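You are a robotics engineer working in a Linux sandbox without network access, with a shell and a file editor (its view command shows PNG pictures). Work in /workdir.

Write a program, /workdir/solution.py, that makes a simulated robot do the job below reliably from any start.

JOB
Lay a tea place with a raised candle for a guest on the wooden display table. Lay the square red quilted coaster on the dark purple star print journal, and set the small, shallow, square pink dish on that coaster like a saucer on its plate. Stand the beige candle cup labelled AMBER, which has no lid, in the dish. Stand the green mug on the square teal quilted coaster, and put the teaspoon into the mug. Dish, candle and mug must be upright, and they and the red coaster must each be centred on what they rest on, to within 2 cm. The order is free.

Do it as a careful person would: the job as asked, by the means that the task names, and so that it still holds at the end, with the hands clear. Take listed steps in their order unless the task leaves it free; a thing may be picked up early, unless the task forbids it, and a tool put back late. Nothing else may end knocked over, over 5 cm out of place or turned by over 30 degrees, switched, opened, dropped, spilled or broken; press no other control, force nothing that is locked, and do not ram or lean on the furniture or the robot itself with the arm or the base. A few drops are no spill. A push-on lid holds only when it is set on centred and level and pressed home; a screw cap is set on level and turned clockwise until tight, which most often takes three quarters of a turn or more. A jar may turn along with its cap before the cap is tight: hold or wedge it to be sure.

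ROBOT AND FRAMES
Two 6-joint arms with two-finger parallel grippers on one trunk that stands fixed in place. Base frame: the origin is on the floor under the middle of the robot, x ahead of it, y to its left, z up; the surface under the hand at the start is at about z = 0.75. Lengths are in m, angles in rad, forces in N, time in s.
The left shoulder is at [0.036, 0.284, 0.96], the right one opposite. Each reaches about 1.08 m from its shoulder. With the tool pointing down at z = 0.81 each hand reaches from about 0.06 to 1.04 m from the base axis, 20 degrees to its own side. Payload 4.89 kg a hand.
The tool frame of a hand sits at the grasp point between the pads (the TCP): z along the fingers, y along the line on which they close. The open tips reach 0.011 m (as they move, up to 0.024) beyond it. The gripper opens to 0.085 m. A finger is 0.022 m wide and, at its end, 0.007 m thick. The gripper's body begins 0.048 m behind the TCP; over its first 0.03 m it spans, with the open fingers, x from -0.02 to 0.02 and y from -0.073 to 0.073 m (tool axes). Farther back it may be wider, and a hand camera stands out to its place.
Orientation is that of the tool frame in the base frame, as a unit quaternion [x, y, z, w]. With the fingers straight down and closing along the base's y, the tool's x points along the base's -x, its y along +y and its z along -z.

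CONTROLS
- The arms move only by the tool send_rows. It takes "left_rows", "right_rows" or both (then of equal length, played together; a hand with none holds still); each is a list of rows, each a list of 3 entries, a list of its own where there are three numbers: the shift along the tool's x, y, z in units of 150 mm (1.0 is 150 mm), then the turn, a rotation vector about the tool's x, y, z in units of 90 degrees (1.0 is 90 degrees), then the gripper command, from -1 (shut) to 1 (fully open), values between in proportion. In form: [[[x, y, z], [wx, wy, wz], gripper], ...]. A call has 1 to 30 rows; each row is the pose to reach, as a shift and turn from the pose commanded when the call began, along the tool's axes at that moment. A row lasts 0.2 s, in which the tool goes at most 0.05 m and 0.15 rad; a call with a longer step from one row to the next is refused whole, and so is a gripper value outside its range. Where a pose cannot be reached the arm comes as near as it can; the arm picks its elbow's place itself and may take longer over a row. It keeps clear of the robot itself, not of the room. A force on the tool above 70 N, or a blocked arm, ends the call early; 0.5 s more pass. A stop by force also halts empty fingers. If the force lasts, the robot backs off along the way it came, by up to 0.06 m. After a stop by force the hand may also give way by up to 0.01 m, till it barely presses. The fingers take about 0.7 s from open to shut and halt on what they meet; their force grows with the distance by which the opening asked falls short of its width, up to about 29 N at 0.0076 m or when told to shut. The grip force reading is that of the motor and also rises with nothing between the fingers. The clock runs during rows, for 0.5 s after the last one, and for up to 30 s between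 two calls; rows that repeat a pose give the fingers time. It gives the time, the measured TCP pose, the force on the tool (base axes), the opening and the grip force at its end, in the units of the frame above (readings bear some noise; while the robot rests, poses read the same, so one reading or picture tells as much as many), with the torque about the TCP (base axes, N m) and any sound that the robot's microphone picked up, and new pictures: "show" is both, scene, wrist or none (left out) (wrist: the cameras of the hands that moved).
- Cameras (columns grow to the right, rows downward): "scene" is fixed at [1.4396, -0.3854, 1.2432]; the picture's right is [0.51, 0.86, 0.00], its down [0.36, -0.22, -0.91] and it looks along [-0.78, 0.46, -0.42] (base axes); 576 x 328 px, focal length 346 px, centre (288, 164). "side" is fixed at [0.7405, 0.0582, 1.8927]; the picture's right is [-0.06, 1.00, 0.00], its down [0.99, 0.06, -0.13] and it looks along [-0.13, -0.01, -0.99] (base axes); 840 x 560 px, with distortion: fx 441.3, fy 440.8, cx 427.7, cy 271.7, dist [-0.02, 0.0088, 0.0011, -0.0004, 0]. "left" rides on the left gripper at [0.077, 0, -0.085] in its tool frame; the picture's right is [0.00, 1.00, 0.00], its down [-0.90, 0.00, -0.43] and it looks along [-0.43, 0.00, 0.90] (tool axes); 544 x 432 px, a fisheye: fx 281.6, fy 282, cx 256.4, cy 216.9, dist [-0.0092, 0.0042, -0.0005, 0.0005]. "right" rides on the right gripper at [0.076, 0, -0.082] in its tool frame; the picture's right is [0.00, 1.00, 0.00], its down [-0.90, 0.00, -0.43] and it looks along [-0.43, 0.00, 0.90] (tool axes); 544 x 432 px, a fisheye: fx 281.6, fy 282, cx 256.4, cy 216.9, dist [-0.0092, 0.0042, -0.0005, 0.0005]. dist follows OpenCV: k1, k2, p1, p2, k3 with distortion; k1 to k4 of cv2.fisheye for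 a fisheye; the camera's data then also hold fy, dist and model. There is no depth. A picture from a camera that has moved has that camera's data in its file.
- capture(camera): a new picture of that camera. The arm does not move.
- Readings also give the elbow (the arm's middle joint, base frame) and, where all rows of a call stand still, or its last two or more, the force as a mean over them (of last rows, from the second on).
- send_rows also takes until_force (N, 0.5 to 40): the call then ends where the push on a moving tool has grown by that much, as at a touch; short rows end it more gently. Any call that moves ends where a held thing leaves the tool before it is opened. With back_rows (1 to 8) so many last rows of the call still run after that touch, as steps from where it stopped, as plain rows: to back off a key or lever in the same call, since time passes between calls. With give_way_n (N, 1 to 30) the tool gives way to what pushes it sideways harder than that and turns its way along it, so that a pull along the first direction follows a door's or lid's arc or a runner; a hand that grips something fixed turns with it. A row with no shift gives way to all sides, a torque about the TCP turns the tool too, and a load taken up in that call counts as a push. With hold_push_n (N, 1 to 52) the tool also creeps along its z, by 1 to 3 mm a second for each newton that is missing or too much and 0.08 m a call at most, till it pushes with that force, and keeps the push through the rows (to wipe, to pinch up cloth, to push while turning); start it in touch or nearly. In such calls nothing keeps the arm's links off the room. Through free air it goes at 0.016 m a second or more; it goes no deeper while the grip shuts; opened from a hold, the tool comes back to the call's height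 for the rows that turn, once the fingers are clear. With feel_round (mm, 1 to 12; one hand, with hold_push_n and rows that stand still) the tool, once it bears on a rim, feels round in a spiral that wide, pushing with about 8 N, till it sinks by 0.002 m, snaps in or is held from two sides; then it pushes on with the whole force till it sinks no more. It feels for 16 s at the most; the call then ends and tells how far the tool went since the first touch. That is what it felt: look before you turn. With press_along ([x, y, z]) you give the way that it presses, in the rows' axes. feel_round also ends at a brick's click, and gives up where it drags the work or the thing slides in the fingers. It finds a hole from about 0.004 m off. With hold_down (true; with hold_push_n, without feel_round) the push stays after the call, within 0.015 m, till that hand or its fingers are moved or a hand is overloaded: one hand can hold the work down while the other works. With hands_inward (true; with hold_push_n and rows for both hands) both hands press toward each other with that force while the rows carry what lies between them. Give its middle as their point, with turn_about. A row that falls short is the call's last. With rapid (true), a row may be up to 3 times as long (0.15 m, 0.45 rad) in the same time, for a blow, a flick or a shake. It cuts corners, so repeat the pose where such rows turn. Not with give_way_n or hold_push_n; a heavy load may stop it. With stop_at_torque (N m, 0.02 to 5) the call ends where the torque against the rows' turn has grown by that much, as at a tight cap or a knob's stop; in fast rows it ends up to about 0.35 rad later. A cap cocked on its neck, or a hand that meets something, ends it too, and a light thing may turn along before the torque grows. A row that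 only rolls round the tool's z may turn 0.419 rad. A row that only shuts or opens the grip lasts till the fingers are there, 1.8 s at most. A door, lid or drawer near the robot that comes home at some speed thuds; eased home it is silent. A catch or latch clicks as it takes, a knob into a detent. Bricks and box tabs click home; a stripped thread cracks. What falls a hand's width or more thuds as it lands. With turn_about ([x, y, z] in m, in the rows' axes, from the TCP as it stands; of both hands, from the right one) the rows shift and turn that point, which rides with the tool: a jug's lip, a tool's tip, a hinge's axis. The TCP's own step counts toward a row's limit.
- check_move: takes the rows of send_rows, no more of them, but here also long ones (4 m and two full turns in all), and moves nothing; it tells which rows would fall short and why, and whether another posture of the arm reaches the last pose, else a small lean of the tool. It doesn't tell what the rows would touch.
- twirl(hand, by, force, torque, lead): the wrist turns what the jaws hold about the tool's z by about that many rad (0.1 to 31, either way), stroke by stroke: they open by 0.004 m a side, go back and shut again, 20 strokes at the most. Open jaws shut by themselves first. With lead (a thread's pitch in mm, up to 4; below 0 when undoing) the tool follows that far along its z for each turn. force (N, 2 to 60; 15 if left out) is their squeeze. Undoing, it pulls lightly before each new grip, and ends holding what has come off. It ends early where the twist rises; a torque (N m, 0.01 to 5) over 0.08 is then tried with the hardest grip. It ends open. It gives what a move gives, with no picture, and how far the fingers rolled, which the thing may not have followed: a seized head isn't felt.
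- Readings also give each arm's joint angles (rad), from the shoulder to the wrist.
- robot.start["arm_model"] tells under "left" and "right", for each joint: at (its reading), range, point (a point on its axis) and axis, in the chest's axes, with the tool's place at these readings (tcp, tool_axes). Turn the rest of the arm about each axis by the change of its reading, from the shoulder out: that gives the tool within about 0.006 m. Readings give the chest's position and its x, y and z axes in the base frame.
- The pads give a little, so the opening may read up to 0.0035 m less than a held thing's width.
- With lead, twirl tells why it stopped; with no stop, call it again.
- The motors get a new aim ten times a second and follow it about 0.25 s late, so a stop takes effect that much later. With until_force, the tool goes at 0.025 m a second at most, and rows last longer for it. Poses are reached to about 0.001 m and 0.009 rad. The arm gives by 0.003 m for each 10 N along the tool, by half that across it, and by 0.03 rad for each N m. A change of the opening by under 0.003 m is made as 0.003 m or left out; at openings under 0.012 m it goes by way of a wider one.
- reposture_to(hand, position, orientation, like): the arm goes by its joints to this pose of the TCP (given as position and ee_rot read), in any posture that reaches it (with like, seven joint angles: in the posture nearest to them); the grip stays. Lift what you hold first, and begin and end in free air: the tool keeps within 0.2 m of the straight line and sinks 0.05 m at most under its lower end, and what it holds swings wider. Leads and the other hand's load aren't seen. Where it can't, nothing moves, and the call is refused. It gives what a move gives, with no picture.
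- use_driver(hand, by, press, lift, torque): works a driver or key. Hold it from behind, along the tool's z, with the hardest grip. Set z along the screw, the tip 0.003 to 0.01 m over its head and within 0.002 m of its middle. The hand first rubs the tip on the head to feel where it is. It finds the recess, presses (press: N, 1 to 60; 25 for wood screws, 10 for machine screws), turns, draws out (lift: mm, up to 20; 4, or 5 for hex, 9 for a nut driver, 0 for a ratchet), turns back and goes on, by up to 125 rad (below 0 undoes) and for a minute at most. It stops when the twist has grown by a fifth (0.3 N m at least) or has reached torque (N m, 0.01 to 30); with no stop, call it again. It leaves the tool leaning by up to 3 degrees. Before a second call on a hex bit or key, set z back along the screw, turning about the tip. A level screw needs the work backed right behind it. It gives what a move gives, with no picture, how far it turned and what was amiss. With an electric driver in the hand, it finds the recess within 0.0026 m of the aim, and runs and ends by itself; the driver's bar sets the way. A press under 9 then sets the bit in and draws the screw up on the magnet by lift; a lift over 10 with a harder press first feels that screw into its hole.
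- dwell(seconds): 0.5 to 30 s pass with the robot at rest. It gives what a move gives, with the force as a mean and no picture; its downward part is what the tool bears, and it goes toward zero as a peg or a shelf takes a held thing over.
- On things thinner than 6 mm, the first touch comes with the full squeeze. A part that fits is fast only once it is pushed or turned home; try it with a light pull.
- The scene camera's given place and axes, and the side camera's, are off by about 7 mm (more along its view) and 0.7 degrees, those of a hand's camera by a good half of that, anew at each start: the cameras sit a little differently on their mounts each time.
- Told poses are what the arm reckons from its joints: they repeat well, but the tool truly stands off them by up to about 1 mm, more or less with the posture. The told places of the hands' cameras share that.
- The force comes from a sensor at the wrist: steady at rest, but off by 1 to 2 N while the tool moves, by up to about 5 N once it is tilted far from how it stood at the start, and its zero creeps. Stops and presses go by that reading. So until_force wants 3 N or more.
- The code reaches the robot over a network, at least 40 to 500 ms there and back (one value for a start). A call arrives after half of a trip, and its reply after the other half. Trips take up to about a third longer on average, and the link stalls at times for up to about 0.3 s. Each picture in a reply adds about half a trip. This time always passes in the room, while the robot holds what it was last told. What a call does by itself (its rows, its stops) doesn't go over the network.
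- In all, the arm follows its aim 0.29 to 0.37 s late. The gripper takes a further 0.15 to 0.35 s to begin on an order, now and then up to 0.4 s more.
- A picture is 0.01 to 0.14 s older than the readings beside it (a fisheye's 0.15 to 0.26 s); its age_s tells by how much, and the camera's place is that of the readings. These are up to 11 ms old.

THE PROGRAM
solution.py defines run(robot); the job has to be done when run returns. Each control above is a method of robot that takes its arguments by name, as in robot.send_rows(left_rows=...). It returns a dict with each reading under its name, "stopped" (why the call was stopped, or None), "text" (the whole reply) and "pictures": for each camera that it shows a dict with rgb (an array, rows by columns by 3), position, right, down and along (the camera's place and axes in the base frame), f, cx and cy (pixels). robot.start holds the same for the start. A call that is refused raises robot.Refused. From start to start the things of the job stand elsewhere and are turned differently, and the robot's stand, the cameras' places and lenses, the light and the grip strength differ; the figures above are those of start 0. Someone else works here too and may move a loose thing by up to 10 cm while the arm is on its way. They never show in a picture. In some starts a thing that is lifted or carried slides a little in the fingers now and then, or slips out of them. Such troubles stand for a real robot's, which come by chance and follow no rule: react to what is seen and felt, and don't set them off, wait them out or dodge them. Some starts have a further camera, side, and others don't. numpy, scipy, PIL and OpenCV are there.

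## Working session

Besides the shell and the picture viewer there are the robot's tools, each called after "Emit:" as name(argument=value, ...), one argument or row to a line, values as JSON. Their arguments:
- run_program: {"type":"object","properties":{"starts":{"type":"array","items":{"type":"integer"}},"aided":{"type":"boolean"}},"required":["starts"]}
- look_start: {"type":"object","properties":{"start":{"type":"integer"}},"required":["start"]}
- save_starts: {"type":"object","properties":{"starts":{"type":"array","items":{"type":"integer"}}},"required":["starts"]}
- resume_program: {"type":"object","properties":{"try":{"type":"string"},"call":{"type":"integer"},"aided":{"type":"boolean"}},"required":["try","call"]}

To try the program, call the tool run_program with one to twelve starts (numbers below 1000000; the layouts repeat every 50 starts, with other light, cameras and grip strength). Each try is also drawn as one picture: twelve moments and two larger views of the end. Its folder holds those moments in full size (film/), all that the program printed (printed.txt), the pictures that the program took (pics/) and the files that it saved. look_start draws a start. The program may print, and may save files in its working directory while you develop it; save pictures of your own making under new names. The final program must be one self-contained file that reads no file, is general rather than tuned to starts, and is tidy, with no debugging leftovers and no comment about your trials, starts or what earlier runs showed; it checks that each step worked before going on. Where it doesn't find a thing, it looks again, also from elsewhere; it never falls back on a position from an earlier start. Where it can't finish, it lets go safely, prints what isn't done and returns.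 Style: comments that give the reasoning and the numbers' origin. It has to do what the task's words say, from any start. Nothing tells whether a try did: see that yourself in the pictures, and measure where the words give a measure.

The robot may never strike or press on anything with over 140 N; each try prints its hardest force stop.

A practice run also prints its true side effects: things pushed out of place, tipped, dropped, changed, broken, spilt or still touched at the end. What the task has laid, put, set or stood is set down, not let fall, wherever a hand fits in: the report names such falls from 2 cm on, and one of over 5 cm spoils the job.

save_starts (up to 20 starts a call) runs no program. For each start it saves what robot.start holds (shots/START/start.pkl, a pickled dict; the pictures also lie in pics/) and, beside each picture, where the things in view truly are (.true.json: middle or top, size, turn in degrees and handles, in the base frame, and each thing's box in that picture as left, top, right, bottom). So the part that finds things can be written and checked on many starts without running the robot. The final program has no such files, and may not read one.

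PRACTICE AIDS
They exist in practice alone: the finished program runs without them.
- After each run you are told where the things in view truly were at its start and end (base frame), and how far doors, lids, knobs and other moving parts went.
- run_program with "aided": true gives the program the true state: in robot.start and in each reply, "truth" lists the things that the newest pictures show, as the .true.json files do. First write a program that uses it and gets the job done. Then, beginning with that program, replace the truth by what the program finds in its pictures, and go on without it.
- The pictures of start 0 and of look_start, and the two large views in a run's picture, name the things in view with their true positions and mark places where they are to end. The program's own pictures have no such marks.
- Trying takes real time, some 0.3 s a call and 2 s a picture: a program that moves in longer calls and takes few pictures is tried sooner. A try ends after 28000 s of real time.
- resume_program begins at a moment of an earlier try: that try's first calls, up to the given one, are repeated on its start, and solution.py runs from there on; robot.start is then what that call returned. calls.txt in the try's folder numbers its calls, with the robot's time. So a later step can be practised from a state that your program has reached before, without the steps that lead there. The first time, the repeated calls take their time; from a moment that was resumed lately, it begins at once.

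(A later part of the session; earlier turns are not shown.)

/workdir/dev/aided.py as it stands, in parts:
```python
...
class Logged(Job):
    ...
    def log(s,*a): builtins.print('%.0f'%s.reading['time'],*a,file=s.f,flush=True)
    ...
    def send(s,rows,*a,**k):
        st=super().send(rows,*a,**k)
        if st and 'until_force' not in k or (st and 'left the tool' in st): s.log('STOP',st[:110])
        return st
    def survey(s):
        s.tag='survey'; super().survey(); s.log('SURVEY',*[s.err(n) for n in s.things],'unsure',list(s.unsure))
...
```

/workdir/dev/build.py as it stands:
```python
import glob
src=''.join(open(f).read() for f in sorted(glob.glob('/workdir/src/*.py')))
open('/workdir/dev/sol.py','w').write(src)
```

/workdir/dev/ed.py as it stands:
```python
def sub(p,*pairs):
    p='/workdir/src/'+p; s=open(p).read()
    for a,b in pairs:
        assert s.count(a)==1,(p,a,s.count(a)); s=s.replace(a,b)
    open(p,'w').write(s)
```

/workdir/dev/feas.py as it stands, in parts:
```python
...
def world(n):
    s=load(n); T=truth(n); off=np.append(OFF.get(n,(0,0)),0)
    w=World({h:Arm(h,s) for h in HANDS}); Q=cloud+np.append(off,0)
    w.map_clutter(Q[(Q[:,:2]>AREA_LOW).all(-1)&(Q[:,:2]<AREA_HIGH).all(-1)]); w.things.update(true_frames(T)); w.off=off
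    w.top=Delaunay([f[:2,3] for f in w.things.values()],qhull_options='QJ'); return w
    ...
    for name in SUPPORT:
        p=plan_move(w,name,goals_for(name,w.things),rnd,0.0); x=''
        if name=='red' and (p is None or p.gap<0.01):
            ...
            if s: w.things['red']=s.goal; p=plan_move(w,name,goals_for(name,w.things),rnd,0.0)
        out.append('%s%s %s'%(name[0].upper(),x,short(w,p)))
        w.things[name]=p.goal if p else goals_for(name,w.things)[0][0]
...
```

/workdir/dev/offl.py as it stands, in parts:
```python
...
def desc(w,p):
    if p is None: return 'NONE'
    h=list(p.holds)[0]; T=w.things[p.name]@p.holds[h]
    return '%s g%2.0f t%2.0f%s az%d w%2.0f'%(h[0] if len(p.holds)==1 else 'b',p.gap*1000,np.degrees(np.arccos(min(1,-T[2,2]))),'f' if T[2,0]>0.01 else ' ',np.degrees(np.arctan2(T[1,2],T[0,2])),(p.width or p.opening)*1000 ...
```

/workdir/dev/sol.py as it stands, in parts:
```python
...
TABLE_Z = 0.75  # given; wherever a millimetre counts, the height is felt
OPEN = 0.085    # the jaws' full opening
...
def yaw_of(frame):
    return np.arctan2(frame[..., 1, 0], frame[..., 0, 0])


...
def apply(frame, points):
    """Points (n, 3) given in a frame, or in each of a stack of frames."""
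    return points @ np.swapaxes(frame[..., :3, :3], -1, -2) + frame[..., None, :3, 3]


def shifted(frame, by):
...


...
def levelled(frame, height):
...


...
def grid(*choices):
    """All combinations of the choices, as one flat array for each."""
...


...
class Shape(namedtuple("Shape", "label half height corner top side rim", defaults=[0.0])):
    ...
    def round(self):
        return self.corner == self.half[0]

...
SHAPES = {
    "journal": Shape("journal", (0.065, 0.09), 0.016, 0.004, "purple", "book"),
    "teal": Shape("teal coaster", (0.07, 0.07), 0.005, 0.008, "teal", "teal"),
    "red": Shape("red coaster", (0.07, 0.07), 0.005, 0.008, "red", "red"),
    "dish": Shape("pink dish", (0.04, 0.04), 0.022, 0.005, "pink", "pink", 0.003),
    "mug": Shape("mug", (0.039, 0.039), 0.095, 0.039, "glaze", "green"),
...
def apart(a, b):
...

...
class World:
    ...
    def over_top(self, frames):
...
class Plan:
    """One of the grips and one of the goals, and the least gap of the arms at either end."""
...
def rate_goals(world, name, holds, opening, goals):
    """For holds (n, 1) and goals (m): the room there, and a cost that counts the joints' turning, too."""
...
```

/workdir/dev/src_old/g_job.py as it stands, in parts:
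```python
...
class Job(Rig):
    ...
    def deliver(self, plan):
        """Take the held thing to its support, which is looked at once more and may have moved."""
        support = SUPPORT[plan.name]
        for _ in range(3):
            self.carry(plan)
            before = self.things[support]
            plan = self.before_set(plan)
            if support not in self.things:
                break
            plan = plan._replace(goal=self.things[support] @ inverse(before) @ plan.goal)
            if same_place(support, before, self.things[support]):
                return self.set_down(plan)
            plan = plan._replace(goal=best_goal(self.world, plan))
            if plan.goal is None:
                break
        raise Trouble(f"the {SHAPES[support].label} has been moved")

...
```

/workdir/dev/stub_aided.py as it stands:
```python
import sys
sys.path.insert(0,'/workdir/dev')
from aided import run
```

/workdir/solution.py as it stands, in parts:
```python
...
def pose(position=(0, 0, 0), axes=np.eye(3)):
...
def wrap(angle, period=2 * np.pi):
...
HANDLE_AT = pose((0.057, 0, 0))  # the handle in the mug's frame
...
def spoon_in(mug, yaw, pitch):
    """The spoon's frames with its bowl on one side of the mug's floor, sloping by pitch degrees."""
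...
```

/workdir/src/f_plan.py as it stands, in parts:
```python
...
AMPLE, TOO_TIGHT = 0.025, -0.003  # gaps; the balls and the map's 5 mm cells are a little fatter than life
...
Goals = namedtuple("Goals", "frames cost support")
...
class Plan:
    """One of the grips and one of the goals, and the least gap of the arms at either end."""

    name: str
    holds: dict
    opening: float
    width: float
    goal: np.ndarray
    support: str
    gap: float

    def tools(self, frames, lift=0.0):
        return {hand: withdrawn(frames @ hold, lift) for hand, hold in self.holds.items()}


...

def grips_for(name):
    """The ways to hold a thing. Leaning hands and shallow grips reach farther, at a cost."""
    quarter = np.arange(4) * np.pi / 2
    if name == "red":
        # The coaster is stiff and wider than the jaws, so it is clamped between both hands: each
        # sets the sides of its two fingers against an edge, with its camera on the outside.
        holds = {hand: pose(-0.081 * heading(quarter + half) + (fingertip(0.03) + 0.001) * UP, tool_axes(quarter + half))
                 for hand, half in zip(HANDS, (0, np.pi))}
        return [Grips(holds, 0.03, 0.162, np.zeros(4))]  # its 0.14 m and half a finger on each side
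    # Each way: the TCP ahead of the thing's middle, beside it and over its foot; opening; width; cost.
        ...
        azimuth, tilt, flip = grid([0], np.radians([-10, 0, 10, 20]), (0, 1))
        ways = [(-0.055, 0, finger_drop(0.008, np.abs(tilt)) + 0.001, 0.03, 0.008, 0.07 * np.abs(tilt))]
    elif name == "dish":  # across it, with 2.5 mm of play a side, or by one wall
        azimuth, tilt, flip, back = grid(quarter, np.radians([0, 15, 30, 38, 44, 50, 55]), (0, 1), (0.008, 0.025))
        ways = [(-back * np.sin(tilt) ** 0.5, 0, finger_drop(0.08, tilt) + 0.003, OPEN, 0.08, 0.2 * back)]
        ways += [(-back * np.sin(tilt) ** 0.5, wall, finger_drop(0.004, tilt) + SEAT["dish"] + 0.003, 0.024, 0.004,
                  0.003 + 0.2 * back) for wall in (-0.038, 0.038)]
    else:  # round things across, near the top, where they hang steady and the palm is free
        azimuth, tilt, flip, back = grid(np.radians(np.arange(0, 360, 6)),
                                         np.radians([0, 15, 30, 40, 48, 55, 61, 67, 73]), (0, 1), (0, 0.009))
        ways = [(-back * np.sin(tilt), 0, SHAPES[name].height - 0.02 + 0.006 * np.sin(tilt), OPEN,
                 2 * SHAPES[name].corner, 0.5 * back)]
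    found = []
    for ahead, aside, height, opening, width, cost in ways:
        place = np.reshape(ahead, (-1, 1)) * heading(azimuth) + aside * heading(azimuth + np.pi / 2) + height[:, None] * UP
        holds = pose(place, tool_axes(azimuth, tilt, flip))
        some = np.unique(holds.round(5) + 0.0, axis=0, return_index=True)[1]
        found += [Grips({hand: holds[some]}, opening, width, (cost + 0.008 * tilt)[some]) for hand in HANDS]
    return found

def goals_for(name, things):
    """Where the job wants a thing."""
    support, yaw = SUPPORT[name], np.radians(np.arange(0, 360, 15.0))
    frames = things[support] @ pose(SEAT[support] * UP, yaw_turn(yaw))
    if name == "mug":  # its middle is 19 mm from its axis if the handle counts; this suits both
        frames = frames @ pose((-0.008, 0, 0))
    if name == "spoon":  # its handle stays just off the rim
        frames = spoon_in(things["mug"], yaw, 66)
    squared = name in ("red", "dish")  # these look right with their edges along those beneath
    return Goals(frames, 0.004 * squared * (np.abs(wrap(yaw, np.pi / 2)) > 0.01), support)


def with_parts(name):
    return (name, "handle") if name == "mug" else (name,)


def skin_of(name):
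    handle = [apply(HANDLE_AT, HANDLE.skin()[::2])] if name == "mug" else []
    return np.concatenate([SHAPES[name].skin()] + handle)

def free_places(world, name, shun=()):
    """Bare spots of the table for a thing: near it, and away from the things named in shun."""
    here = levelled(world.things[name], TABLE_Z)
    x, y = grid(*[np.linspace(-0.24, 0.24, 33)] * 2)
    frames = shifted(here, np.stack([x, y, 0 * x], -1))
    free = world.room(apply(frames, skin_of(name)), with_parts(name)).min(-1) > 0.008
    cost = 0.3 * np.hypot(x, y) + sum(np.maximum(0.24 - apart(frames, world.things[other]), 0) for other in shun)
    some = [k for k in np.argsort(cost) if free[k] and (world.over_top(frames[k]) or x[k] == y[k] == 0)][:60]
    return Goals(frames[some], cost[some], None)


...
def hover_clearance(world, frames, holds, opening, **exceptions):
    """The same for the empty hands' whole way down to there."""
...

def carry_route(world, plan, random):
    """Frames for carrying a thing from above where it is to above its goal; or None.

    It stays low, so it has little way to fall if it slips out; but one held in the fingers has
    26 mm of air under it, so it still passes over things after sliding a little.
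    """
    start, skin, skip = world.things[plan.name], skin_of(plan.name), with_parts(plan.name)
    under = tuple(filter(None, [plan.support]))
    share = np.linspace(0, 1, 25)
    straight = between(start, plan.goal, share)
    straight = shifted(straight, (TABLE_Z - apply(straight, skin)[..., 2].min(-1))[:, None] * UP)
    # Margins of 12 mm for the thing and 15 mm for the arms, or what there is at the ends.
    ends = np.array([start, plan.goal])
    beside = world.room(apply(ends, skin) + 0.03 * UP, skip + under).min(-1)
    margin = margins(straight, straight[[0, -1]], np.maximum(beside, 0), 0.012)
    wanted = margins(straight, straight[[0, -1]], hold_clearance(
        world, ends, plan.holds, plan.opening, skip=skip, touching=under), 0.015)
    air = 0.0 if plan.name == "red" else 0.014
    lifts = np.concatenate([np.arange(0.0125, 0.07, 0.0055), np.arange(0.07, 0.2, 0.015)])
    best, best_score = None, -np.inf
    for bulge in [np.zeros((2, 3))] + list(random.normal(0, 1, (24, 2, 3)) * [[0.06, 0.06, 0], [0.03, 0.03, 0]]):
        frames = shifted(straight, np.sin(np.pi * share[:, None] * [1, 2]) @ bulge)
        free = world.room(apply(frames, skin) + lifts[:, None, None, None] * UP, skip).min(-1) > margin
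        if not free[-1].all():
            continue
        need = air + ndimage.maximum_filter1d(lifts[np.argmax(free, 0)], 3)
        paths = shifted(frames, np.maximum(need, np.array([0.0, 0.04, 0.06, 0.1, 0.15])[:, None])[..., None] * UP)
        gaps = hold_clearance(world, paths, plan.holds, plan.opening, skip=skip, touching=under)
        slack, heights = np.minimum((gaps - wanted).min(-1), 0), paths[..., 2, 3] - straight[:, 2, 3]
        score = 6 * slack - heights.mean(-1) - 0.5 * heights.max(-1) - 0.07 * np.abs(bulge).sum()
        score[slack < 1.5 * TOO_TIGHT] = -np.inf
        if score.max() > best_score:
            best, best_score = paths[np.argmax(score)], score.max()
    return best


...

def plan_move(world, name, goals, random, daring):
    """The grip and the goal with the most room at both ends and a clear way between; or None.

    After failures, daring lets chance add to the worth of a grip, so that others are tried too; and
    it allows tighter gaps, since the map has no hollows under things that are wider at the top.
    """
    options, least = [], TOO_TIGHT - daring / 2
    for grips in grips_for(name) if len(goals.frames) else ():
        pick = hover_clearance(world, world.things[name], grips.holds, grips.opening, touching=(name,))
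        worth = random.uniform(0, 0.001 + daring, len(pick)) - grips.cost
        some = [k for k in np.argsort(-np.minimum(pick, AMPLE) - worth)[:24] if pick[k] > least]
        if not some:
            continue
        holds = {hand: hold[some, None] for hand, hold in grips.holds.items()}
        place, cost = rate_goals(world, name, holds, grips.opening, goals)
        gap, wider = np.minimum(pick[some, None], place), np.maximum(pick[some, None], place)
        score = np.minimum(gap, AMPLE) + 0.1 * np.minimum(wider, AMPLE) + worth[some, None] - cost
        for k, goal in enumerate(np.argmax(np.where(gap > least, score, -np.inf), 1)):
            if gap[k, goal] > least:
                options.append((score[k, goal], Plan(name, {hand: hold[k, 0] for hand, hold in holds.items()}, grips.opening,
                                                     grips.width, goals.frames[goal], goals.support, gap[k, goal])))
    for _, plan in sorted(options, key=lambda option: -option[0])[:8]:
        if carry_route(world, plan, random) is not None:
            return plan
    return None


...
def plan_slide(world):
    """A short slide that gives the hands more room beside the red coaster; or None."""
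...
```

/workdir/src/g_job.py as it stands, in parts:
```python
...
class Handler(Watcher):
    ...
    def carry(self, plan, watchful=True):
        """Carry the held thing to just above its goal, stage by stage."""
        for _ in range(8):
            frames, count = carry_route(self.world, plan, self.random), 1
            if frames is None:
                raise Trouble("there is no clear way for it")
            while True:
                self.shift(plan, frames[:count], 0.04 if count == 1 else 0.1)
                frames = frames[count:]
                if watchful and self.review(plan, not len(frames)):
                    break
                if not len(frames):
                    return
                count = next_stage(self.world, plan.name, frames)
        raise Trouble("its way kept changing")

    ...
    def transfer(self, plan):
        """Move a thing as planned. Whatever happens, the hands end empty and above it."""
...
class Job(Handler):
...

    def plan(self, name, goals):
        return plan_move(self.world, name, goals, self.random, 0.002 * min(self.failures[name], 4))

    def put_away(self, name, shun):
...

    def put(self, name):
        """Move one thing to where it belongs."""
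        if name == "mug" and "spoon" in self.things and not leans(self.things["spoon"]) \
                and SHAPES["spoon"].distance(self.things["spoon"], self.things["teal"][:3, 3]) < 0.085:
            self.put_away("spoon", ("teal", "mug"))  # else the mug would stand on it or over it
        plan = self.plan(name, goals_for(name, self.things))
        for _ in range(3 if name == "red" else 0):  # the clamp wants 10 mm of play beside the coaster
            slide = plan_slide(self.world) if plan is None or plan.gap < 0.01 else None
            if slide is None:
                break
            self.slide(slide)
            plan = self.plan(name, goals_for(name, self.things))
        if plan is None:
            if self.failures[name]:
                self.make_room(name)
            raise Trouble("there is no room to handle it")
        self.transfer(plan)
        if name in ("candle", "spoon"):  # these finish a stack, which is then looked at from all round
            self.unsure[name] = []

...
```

```bash
cd /workdir/dev; cp -r ../src src_021; cat > e1.py <<'EOF'
from ed import sub
sub('f_plan.py',
('''    """One of the grips and one of the goals, and the least gap of the arms at either end."""''',
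 '''    """One of the grips and one of the goals, and the least gap of the arms where they take hold."""'''),
('''def grips_for(name):
    """The ways to hold a thing. Leaning hands and shallow grips reach farther, at a cost."""''',
 '''def grips_for(name, by_tips=False):
    """The ways to hold a thing. Leaning hands and shallow grips reach farther, at a cost.

    The very tips of the fingers hold a round thing up to 5 mm short of its middle: well enough to
    fetch it, but not to set it into the dish.
    """'''),
('''        azimuth, tilt, flip, back = grid(np.radians(np.arange(0, 360, 6)),
                                         np.radians([0, 15, 30, 40, 48, 55, 61, 67, 73]), (0, 1), (0, 0.009))
        ways = [(-back * np.sin(tilt), 0, SHAPES[name].height - 0.02 + 0.006 * np.sin(tilt), OPEN,
                 2 * SHAPES[name].corner, 0.5 * back)]''',
 '''        azimuth, tilt, flip, back = grid(np.radians(np.arange(0, 360, 6)), np.radians([0, 15, 30, 40, 48, 55, 61, 67, 73]),
                                         (0, 1), (0.02, 0.028) if by_tips else (0, 0.009))
        ways = [(-back * np.sin(tilt), 0, SHAPES[name].height - 0.02 + 0.006 * np.sin(tilt), OPEN,
                 2 * SHAPES[name].corner - 0.001 * by_tips, 0.5 * back)]'''),
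('''def free_places(world, name, shun=()):
    """Bare spots of the table for a thing: near it, and away from the things named in shun."""
    here = levelled(world.things[name], TABLE_Z)
    x, y = grid(*[np.linspace(-0.24, 0.24, 33)] * 2)
    frames = shifted(here, np.stack([x, y, 0 * x], -1))
    free = world.room(apply(frames, skin_of(name)), with_parts(name)).min(-1) > 0.008
    cost = 0.3 * np.hypot(x, y) + sum(np.maximum(0.24 - apart(frames, world.things[other]), 0) for other in shun)
    some = [k for k in np.argsort(cost) if free[k] and (world.over_top(frames[k]) or x[k] == y[k] == 0)][:60]
    return Goals(frames[some], cost[some], None)
''','''def free_places(world, name, shun=(), toward=(0.0, 0.0)):
    """Bare spots of the table for a thing: near its place plus toward, and away from the things in shun."""
    here = levelled(world.things[name], TABLE_Z)
    x, y = grid(*[np.linspace(-0.24, 0.24, 33)] * 2)
    frames = shifted(here, np.stack([x, y, 0 * x], -1))
    free = world.room(apply(frames, skin_of(name)), with_parts(name)).min(-1) > 0.008
    cost = 0.3 * np.hypot(x - toward[0], y - toward[1])
    cost += sum(np.maximum(0.24 - apart(frames, world.things[other]), 0) for other in shun)
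    some = [k for k in np.argsort(cost) if free[k] and (world.over_top(frames[k]) or x[k] == y[k] == 0)][:60]
    return Goals(frames[some], cost[some], None)
'''),
('''def carry_route(world, plan, random):''','''def room_to_take(world, name, grips):
    return hover_clearance(world, world.things[name], grips.holds, grips.opening, touching=(name,))


def carry_route(world, plan, least):'''),
('''    26 mm of air under it, so it still passes over things after sliding a little.
''','''    26 mm of air under it, so it still passes over things after sliding a little. The arms' gaps
    may fall short of their margins down to least.
'''),
('''    for bulge in [np.zeros((2, 3))] + list(random.normal(0, 1, (24, 2, 3)) * [[0.06, 0.06, 0], [0.03, 0.03, 0]]):
''','''    # The same few bows and S-bends are tried each time, so a way that was planned is found again.
    bulges = np.random.default_rng(0).normal(0, 1, (14, 2, 3)) * [[0.06, 0.06, 0], [0.03, 0.03, 0]]
    for bulge in (np.zeros((2, 3)), *bulges, *-bulges):
'''),
('''        score[slack < 1.5 * TOO_TIGHT] = -np.inf''','''        score[slack < least] = -np.inf'''),
('''def plan_move(world, name, goals, random, daring):''','''def plan_move(world, name, goals, random, daring, by_tips=False):'''),
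('''    for grips in grips_for(name) if len(goals.frames) else ():
        pick = hover_clearance(world, world.things[name], grips.holds, grips.opening, touching=(name,))
''','''    for grips in grips_for(name, by_tips) if len(goals.frames) else ():
        pick = room_to_take(world, name, grips)
'''),
('''grips.width, goals.frames[goal], goals.support, gap[k, goal])))''','''grips.width, goals.frames[goal], goals.support, pick[some[k]])))'''),
('''        if carry_route(world, plan, random) is not None:''','''        if carry_route(world, plan, 1.5 * TOO_TIGHT) is not None:'''),
)
sub('g_job.py',
('''            frames, count = carry_route(self.world, plan, self.random), 1
''','''            frames, count = carry_route(self.world, plan, 3 * TOO_TIGHT), 1  # the grip is never quite as planned
'''),
('''    def plan(self, name, goals):
        return plan_move(self.world, name, goals, self.random, 0.002 * min(self.failures[name], 4))
''','''    def plan(self, name, goals, by_tips=False):
        return plan_move(self.world, name, goals, self.random, 0.002 * min(self.failures[name], 4), by_tips)
'''),
('''    def put(self, name):
''','''    def draw_out(self, name):
        """Bring a thing out into the open if the arms have no 10 mm to spare there. Returns whether it did."""
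        room = max(room_to_take(self.world, name, grips).max() for grips in grips_for(name))
        if room < 0.01 and name == "red":
            plan = plan_slide(self.world)
            if plan:
                self.slide(plan)
                return True
        elif room < 0.01 and SHAPES[name].round:
            plan = self.plan(name, free_places(self.world, name, toward=(-0.08, -0.02)), by_tips=True)
            if plan and plan.gap > room + 0.003 and apart(plan.goal, self.things[name]) > 0.02:
                self.transfer(plan)
                return True
        return False

    def put(self, name):
'''),
('''        plan = self.plan(name, goals_for(name, self.things))
        for _ in range(3 if name == "red" else 0):  # the clamp wants 10 mm of play beside the coaster
            slide = plan_slide(self.world) if plan is None or plan.gap < 0.01 else None
            if slide is None:
                break
            self.slide(slide)
            plan = self.plan(name, goals_for(name, self.things))
''','''        for _ in range(3):
            if not self.draw_out(name):
                break
        plan = self.plan(name, goals_for(name, self.things))
'''),
)
EOF
PYTHONPATH=. python3 e1.py && python3 build.py
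python3 - <<'EOF'
s=open('feas.py').read()
a=s.index("        p=plan_move(w,name"); b=s.index("        out.append(")
s=s[:a]+'''        x=''
        for _ in range(3):
            room=max(room_to_take(w,name,g).max() for g in grips_for(name)); s=None
            if room<0.01 and name=='red': s=plan_slide(w)
            elif room<0.01 and SHAPES[name].round:
                s=plan_move(w,name,free_places(w,name,toward=(-0.08,-0.02)),rnd,0.0,True)
                x+='<%s>'%desc(w,s)
                if s and not (s.gap>room+0.003 and apart(s.goal,w.things[name])>0.02): s=None
            if s is None: break
            x+='(%.0f>%s)'%(room*1000,np.round((s.goal-w.things[name])[:2,3]*100).astype(int)); w.things[name]=s.goal
        p=plan_move(w,name,goals_for(name,w.things),rnd,0.0)
'''+s[b:]
open('feas.py','w').write(s)
s=open('aided.py').read()
s=s.replace("        return st\n","        for key in s.reading:\n            if 'leant' in key: s.log('LEANT',key)\n        return st\n",1)
open('aided.py','w').write(s)
EOF
export OMP_NUM_THREADS=1; (time python3 feas.py 0 12 15 39 > f1.txt 2>&1 &  python3 feas.py 27 22 23 3 > f2.txt 2>&1; wait); cat f1.txt f2.txt
```

```text
 0 R(3>[ 0 -5]) b g19 t 0 |M r g28 t 0 |D l g10 t50 w|C<l g 5 t55f az7 w67>(-6>[-7 -2]) l g30 t40 |S l g32 t 0  [106  15] [0 0]
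12 R b g24 t 0 |M l g29 t 0 |D r g30 t 0 |C<l g 1 t61 az5 w67>(-10>[-7 -2]) l g29 t48 |S r g32 t 0  [106  14] [0 0]
15 R b g24 t 0 |M r g28 t 0 |D r g35 t 0 |C<l g 3 t61f az0 w67>(-11>[-7 -2]) r g30 t40f|S r g32 t 0  [106   7] [ 0 -5]
39 R b g24 t 0 |M l g29 t 0 |D r g25 t30 w|C l g26 t15f|S r g-1 t 0  [90 14] [0 0]
27 R b g24 t 0 |M r g28 t 0 |D r g32 t30 w|C<NONE> NONE|S r g32 t 0  [107  11] [0 0]
22 R b g17 t 0 |M r g28 t 0 |D r g35 t 0 |C<l g15 t61f az28 w67>(6>[-7 -2]) l g36 t40f|S r g32 t 0  [104  13] [0 0]
23 R b g 8 t 0 |M l g29 t 0 |D r g20 t15 w|C<l g20 t61f az18 w67>(6>[-7 -2]) l g33 t40 |S r g32 t 0  [105  10] [0 0]
 3 R(3>[0 1]) b g12 t 0 |M l g29 t 0 |D r g30 t15 |C l g25 t55 |S r g32 t 0  [101  11] [0 0]
real	0m30.349s
user	0m28.496s
sys	0m1.129s
```

```bash
cd /workdir/dev; cat > e1.py <<'EOF'
from ed import sub
sub('f_plan.py',
('''        azimuth, tilt, flip, back = grid(np.radians(np.arange(0, 360, 6)), np.radians([0, 15, 30, 40, 48, 55, 61, 67, 73]),
                                         (0, 1), (0.02, 0.028) if by_tips else (0, 0.009))
''','''        step, tilts, backs = (3, range(46, 74, 3), (0.02, 0.026, 0.032)) if by_tips else \\
            (6, (0, 15, 30, 40, 48, 55, 61, 67, 73), (0, 0.009))
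        azimuth, tilt, flip, back = grid(np.radians(np.arange(0, 360, step)), np.radians(tilts), (0, 1), backs)
'''),
("up to 5 mm short","up to 9 mm short"),
("2 * SHAPES[name].corner - 0.001 * by_tips","2 * SHAPES[name].corner - 0.002 * by_tips"))
EOF
PYTHONPATH=. python3 e1.py && python3 build.py
export OMP_NUM_THREADS=1; (time python3 feas.py 0 12 15 > f1.txt 2>&1 &  python3 feas.py 27 22 23 > f2.txt 2>&1; wait); cat f1.txt f2.txt
cat > t_x.py <<'EOF'
from feas import *
w=world(23); g=grips_for('red')[0]; print(room_to_take(w,'red',g), plan_slide(w))
w=world(39)
for name in ('red','mug','dish','candle'): w.things[name]=plan_move(w,name,goals_for(name,w.things),np.random.default_rng(0),0).goal
for g in grips_for('spoon'): print(list(g.holds),np.round(room_to_take(w,'spoon',g)*1000))
print({k:np.round(v[:2,3],3).tolist()+[round(np.degrees(yaw_of(v)))] for k,v in w.things.items()})
EOF
python3 t_x.py
```

```text
 0 R(3>[ 0 -5]) b g19 t 0 |M r g28 t 0 |D l g10 t50 w|C<l g11 t58f az7 w66>(-6>[-7 -2]) l g28 t40f|S l g32 t 0  [106  15] [0 0]
12 R b g24 t 0 |M l g29 t 0 |D r g30 t 0 |C<l g 4 t58 az2 w66>(-10>[-7 -2]) l g25 t48f|S r g32 t 0  [106  14] [0 0]
15 R b g24 t 0 |M r g28 t 0 |D r g35 t 0 |C<l g 4 t58 az-3 w66>(-11>[-7 -2]) r g30 t40 |S r g32 t 0  [106   7] [ 0 -5]
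27 R b g24 t 0 |M r g28 t 0 |D r g32 t30 w|C<l g-0 t58 az18 w66>(-21>[-7 -2]) l g27 t48 |S r g32 t 0  [107  11] [0 0]
22 R b g17 t 0 |M r g28 t 0 |D r g35 t 0 |C<l g20 t55 az1 w66>(6>[-7 -2]) l g36 t40f|S l g32 t 0  [104  13] [0 0]
23 R b g 8 t 0 |M l g29 t 0 |D r g20 t15 w|C<l g23 t58f az21 w66>(6>[-7 -2]) l g31 t40f|S r g32 t 0  [105  10] [0 0]
[ 0.00800897  0.0154155  -0.08490725 -0.0478576 ] Plan(name='red', holds={'left': array([[-1.        ,  0.        ,  0.        ,  0.        ],
       [ 0.        ,  1.        ,  0.        ,  0.        ],
       [ 0.        ,  0.        , -1.        ,  0.02137138],
       [ 0.        ,  0.        ,  0.        ,  1.        ]])}, opening=0.07, width=0.07, goal=array([[ 2.22044605e-16,  1.00000000e+00,  0.00000000e+00,
         4.50000000e-01],
       [-1.00000000e+00,  2.22044605e-16,  0.00000000e+00,
         1.80000000e-01],
       [ 0.00000000e+00,  0.00000000e+00,  1.00000000e+00,
         7.50000000e-01],
       [ 0.00000000e+00,  0.00000000e+00,  0.00000000e+00,
         1.00000000e+00]]), support=None, gap=np.float64(0.017804284796118737))
['left'] [ -1.   9. -12. -15. -15.   9. -12.  -1.]
['right'] [ -1.   9. -12. -15. -15.   9. -12.  -1.]
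{'red': [0.703, 0.183, 100], 'journal': [0.703, 0.183, -170], 'dish': [0.703, 0.183, 10], 'candle': [0.703, 0.183, 115], 'mug': [0.474, 0.007, -120], 'teal': [0.47, 0.0, -90], 'spoon': [0.496, -0.126, -17]}
real	0m27.129s
user	0m26.038s
sys	0m0.769s
```

```bash
cd /workdir/dev; cat > e1.py <<'EOF'
from ed import sub
sub('f_plan.py',
('''    if name == "mug":  # its middle is 19 mm from its axis if the handle counts; this suits both
        frames = frames @ pose((-0.008, 0, 0))
    if name == "spoon":  # its handle stays just off the rim
        frames = spoon_in(things["mug"], yaw, 66)
    squared = name in ("red", "dish")  # these look right with their edges along those beneath
    return Goals(frames, 0.004 * squared * (np.abs(wrap(yaw, np.pi / 2)) > 0.01), support)
''','''    squared = name in ("red", "dish")  # these look right with their edges along those beneath
    cost = 0.004 * squared * (np.abs(wrap(yaw, np.pi / 2)) > 0.01)
    if name == "mug":  # its middle is 19 mm from its axis if the handle counts; this suits both
        frames = frames @ pose((-0.008, 0, 0))
        if "spoon" in things:  # the handle should leave room for taking the spoon
            cost += 0.2 * np.maximum(0.13 - apart(frames @ HANDLE_AT, things["spoon"] @ pose((-0.055, 0, 0))), 0)
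    if name == "spoon":  # its handle stays just off the rim
        frames = spoon_in(things["mug"], yaw, 66)
    return Goals(frames, cost, support)
'''))
EOF
PYTHONPATH=. python3 e1.py && python3 build.py
export OMP_NUM_THREADS=1; (time python3 feas.py $(seq 0 19) > f1.txt 2>&1 &  python3 feas.py $(seq 20 39) > f2.txt 2>&1; wait); cat f1.txt f2.txt; cp stub_aided.py ../solution.py
```

```text
 0 R(3>[ 0 -5]) b g19 t 0 |M r g28 t 0 |D l g10 t50 w|C<l g11 t58f az7 w66>(-6>[-7 -2]) l g28 t40f|S l g32 t 0  [106  15] [0 0]
 1 R b g14 t 0 |M r g28 t 0 |D r g35 t 0 |C l g43 t15f|S r g32 t 0  [90 14] [5 0]
 2 R b g 8 t 0 |M r g28 t 0 |D r g37 t30 w|C l g32 t40 |S r g32 t 0  [103  10] [5 0]
 3 R(3>[0 1]) b g12 t 0 |M l g29 t 0 |D r g30 t15 |C l g25 t55 |S r g32 t 0  [101  11] [0 0]
 4 R b g24 t 0 |M r g28 t 0 |D r g27 t15 w|C r g33 t15 |S r g32 t 0  [84  7] [-5 -5]
 5 R b g24 t 0 |M r g28 t 0 |D r g35 t 0 |C r g32 t40f|S r g32 t 0  [95 10] [-10   0]
 6 R b g18 t 0 |M r g28 t 0 |D r g22 t 0 |C l g24 t15 |S r g32 t 0  [95 15] [5 0]
 7 R b g21 t 0 |M r g29 t 0 |D r g20 t15 w|C l g23 t55 |S r g32 t 0  [99 22] [0 5]
 8 R b g 9 t 0 |M r g26 t 0 |D r g35 t 0 |C l g25 t15 |S l g32 t 0  [80 12] [-5 -5]
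 9 R b g24 t 0 |M r g23 t 0 |D r g30 t15f|C l g35 t15 |S r g30 t 0  [96 15] [5 5]
10 R b g18 t 0 |M l g29 t 0 |D l g30 t 0 w|C l g24 t30 |S r g32 t 0  [89 23] [0 5]
11 R(-2>[1 2]) b g18 t 0 |M l g29 t 0 |D r g13 t44 w|C l g30 t15 |S r g32 t 0  [86 10] [ 0 -5]
12 R b g24 t 0 |M l g29 t 0 |D r g30 t 0 |C<l g 4 t58 az2 w66>(-10>[-7 -2]) l g25 t48f|S r g32 t 0  [106  14] [0 0]
13 R(5>[ 0 -2]) b g20 t 0 |M r g29 t 0 |D r g16 t 0 w|C l g24 t55 |S r g32 t 0  [101   8] [ 0 -5]
14 R b g24 t 0 |M r g28 t 0 |D r g30 t30 w|C l g12 t30 |S r g32 t 0  [96 18] [5 0]
15 R b g24 t 0 |M r g28 t 0 |D r g35 t 0 |C<l g 4 t58 az-3 w66>(-11>[-7 -2]) r g30 t40 |S r g32 t 0  [106   7] [ 0 -5]
16 R b g24 t 0 |M r g26 t 0 |D r g30 t 0 |C r g30 t15 |S l g32 t 0  [86 10] [-5 -5]
17 R b g17 t 0 |M l g29 t 0 |D r g15 t15f w|C l g25 t48 |S r g32 t 0  [100  12] [0 0]
18 R b g24 t 0 |M l g29 t 0 |D r g27 t 0 |C r g25 t40 |S r g32 t 0  [94 14] [-5  0]
19 R(-3>[ 2 -3]) b g20 t 0 |M l g29 t 0 |D r g29 t 0 w|C r g32 t30 |S r g32 t 0  [89 15] [-15   5]
20 R b g23 t 0 |M r g28 t 0 |D r g32 t 0 |C r g20 t55 |S r g32 t 0  [98 13] [ 0 -5]
21 R b g24 t 0 |M l g29 t 0 |D l g35 t 0 |C l g31 t 0 |S r g32 t 0  [84 15] [0 0]
22 R b g17 t 0 |M r g28 t 0 |D r g35 t 0 |C<l g20 t55 az1 w66>(6>[-7 -2]) l g36 t40f|S l g32 t 0  [104  13] [0 0]
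23 R b g 8 t 0 |M l g29 t 0 |D r g20 t15 w|C<l g23 t58f az21 w66>(6>[-7 -2]) l g31 t40f|S r g32 t 0  [105  10] [0 0]
24 R b g24 t 0 |M r g28 t 0 |D r g31 t 0 |C r g23 t48 |S r g32 t 0  [98 10] [-10   0]
25 R b g17 t 0 |M r g28 t 0 |D r g35 t 0 |C l g13 t61 |S r g32 t 0  [104  11] [0 0]
26 R(8>[ 1 -2]) b g20 t 0 |M r g28 t 0 |D r g20 t15 w|C r g41 t 0 |S r g32 t 0  [61 16] [-15   5]
27 R b g24 t 0 |M r g28 t 0 |D r g32 t30 w|C<l g-0 t58 az18 w66>(-21>[-7 -2]) l g27 t48 |S r g32 t 0  [107  11] [0 0]
28 R b g17 t 0 |M r g28 t 0 |D r g35 t 0 |C l g27 t30 |S r g32 t 0  [95 10] [0 0]
29 R b g13 t 0 |M l g29 t 0 |D r g25 t30 w|C r g32 t30f|S r g32 t 0  [88 15] [-5  0]
30 R b g 6 t 0 |M r g28 t 0 |D r g26 t 0 |C l g30 t 0 |S r g32 t 0  [83 11] [ 0 -5]
31 R(2>[ 0 -2]) b g16 t 0 |M r g28 t 0 |D r g20 t 0 w|C l g23 t55 |S r g32 t 0  [101   9] [ 0 -5]
32 R b g20 t 0 |M l g29 t 0 |D r g32 t 0 w|C l g40 t15 |S r g32 t 0  [90 17] [0 5]
33 R b g13 t 0 |M r g28 t 0 |D l g22 t44 w|C l g25 t30f|S r g32 t 0  [95 16] [5 0]
34 R b g24 t 0 |M l g29 t 0 |D r g35 t 0 |C r g39 t40f|S r g27 t 0  [93 12] [-15  -5]
35 R b g24 t 0 |M r g23 t 0 |D r g37 t 0 w|C r g28 t30 |S r g32 t 0  [92 11] [ 0 -5]
36 R(-7>[ 2 -1]) b g16 t 0 |M r g28 t 0 |D l g19 t15 w|C l g27 t30f|S r g32 t 0  [86 23] [-10  10]
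37 R b g24 t 0 |M r g29 t 0 |D r g37 t 0 w|C l g25 t15 |S r g32 t 0  [84 22] [-5  5]
38 R(-7>[ 9 -3]) b g13 t 0 |M r g28 t 0 |D r g35 t 0 |C r g28 t30 |S r g32 t 0  [90 14] [-5  0]
39 R b g24 t 0 |M r g28 t 0 |D r g25 t30 w|C l g26 t15f|S l g 6 t 0  [90 14] [0 0]
real	2m47.286s
user	2m39.072s
sys	0m4.884s
```

```bash
cd /workdir/dev; cat > t_x.py <<'EOF'
from feas import *
for n in (2,8,23,30):
    w=world(n); g=grips_for('red')[0]; pick=room_to_take(w,'red',g); G=goals_for('red',w.things)
    holds={h:x[:,None] for h,x in g.holds.items()}
    place,cost=rate_goals(w,'red',holds,g.opening,G)
    print(n,np.round(pick*1000))
    for k in range(4):
        if pick[k]<0: continue
        sc=np.minimum(pick[k],place[k])-cost[k]; o=[]
        for j in np.argsort(-sc)[:5]:
            p=Plan('red',{h:x[k] for h,x in g.holds.items()},g.opening,g.width,G.frames[j],'journal',pick[k])
            o.append('y%.0f p%.0f c%.1f %s'%(np.degrees(wrap(yaw_of(G.frames[j])-yaw_of(w.things['red']))),place[k,j]*1000,cost[k,j]*1000,carry_route(w,p,1.5*TOO_TIGHT) is not None))
        print('  ',k,o)
EOF
OMP_NUM_THREADS=1 python3 t_x.py
```

```text
2 [  8.  12. -86. -49.]
   0 ['y-31 p24 c3.0 True', 'y-16 p24 c6.9 True', 'y-1 p24 c6.9 True', 'y14 p24 c7.0 True', 'y29 p24 c7.2 True']
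   1 ['y-46 p12 c7.4 True', 'y-61 p24 c8.2 True', 'y-121 p24 c8.5 True', 'y-76 p24 c9.2 True', 'y-91 p24 c10.3 True']
8 [-32.   9.  12. -95.]
   1 ['y-3 p24 c2.3 True', 'y12 p24 c6.3 True', 'y-18 p24 c6.3 True', 'y27 p24 c6.4 True', 'y-33 p24 c6.4 True']
   2 ['y-18 p21 c6.3 True', 'y-33 p19 c6.7 True', 'y-93 p24 c6.8 True', 'y-48 p24 c7.5 True', 'y-63 p24 c8.6 True']
23 [  8.  15. -85. -48.]
   0 ['y9 p3 c2.3 True', 'y-51 p14 c8.2 True', 'y24 p6 c6.4 True', 'y39 p-3 c7.8 True', 'y-36 p24 c20.1 True']
   1 ['y-141 p14 c14.9 True', 'y-81 p3 c5.9 True', 'y-66 p6 c8.9 True', 'y-21 p21 c23.2 True', 'y-51 p-3 c8.5 True']
30 [  6.  11. -92. -38.]
   0 ['y0 p24 c2.4 True', 'y-15 p22 c6.4 True', 'y15 p20 c6.4 True', 'y-30 p24 c6.5 True', 'y30 p20 c6.5 True']
   1 ['y-15 p22 c6.4 True', 'y-90 p24 c6.5 True', 'y-30 p22 c6.7 True', 'y-45 p24 c7.2 True', 'y-60 p20 c8.3 True']
```

```bash
cd /workdir/dev; sed -i 's/cost = 0.004 \* squared/cost = 0.002 * squared/' ../src/f_plan.py; python3 build.py; cp stub_aided.py ../solution.py
```

```text
(no output)
```

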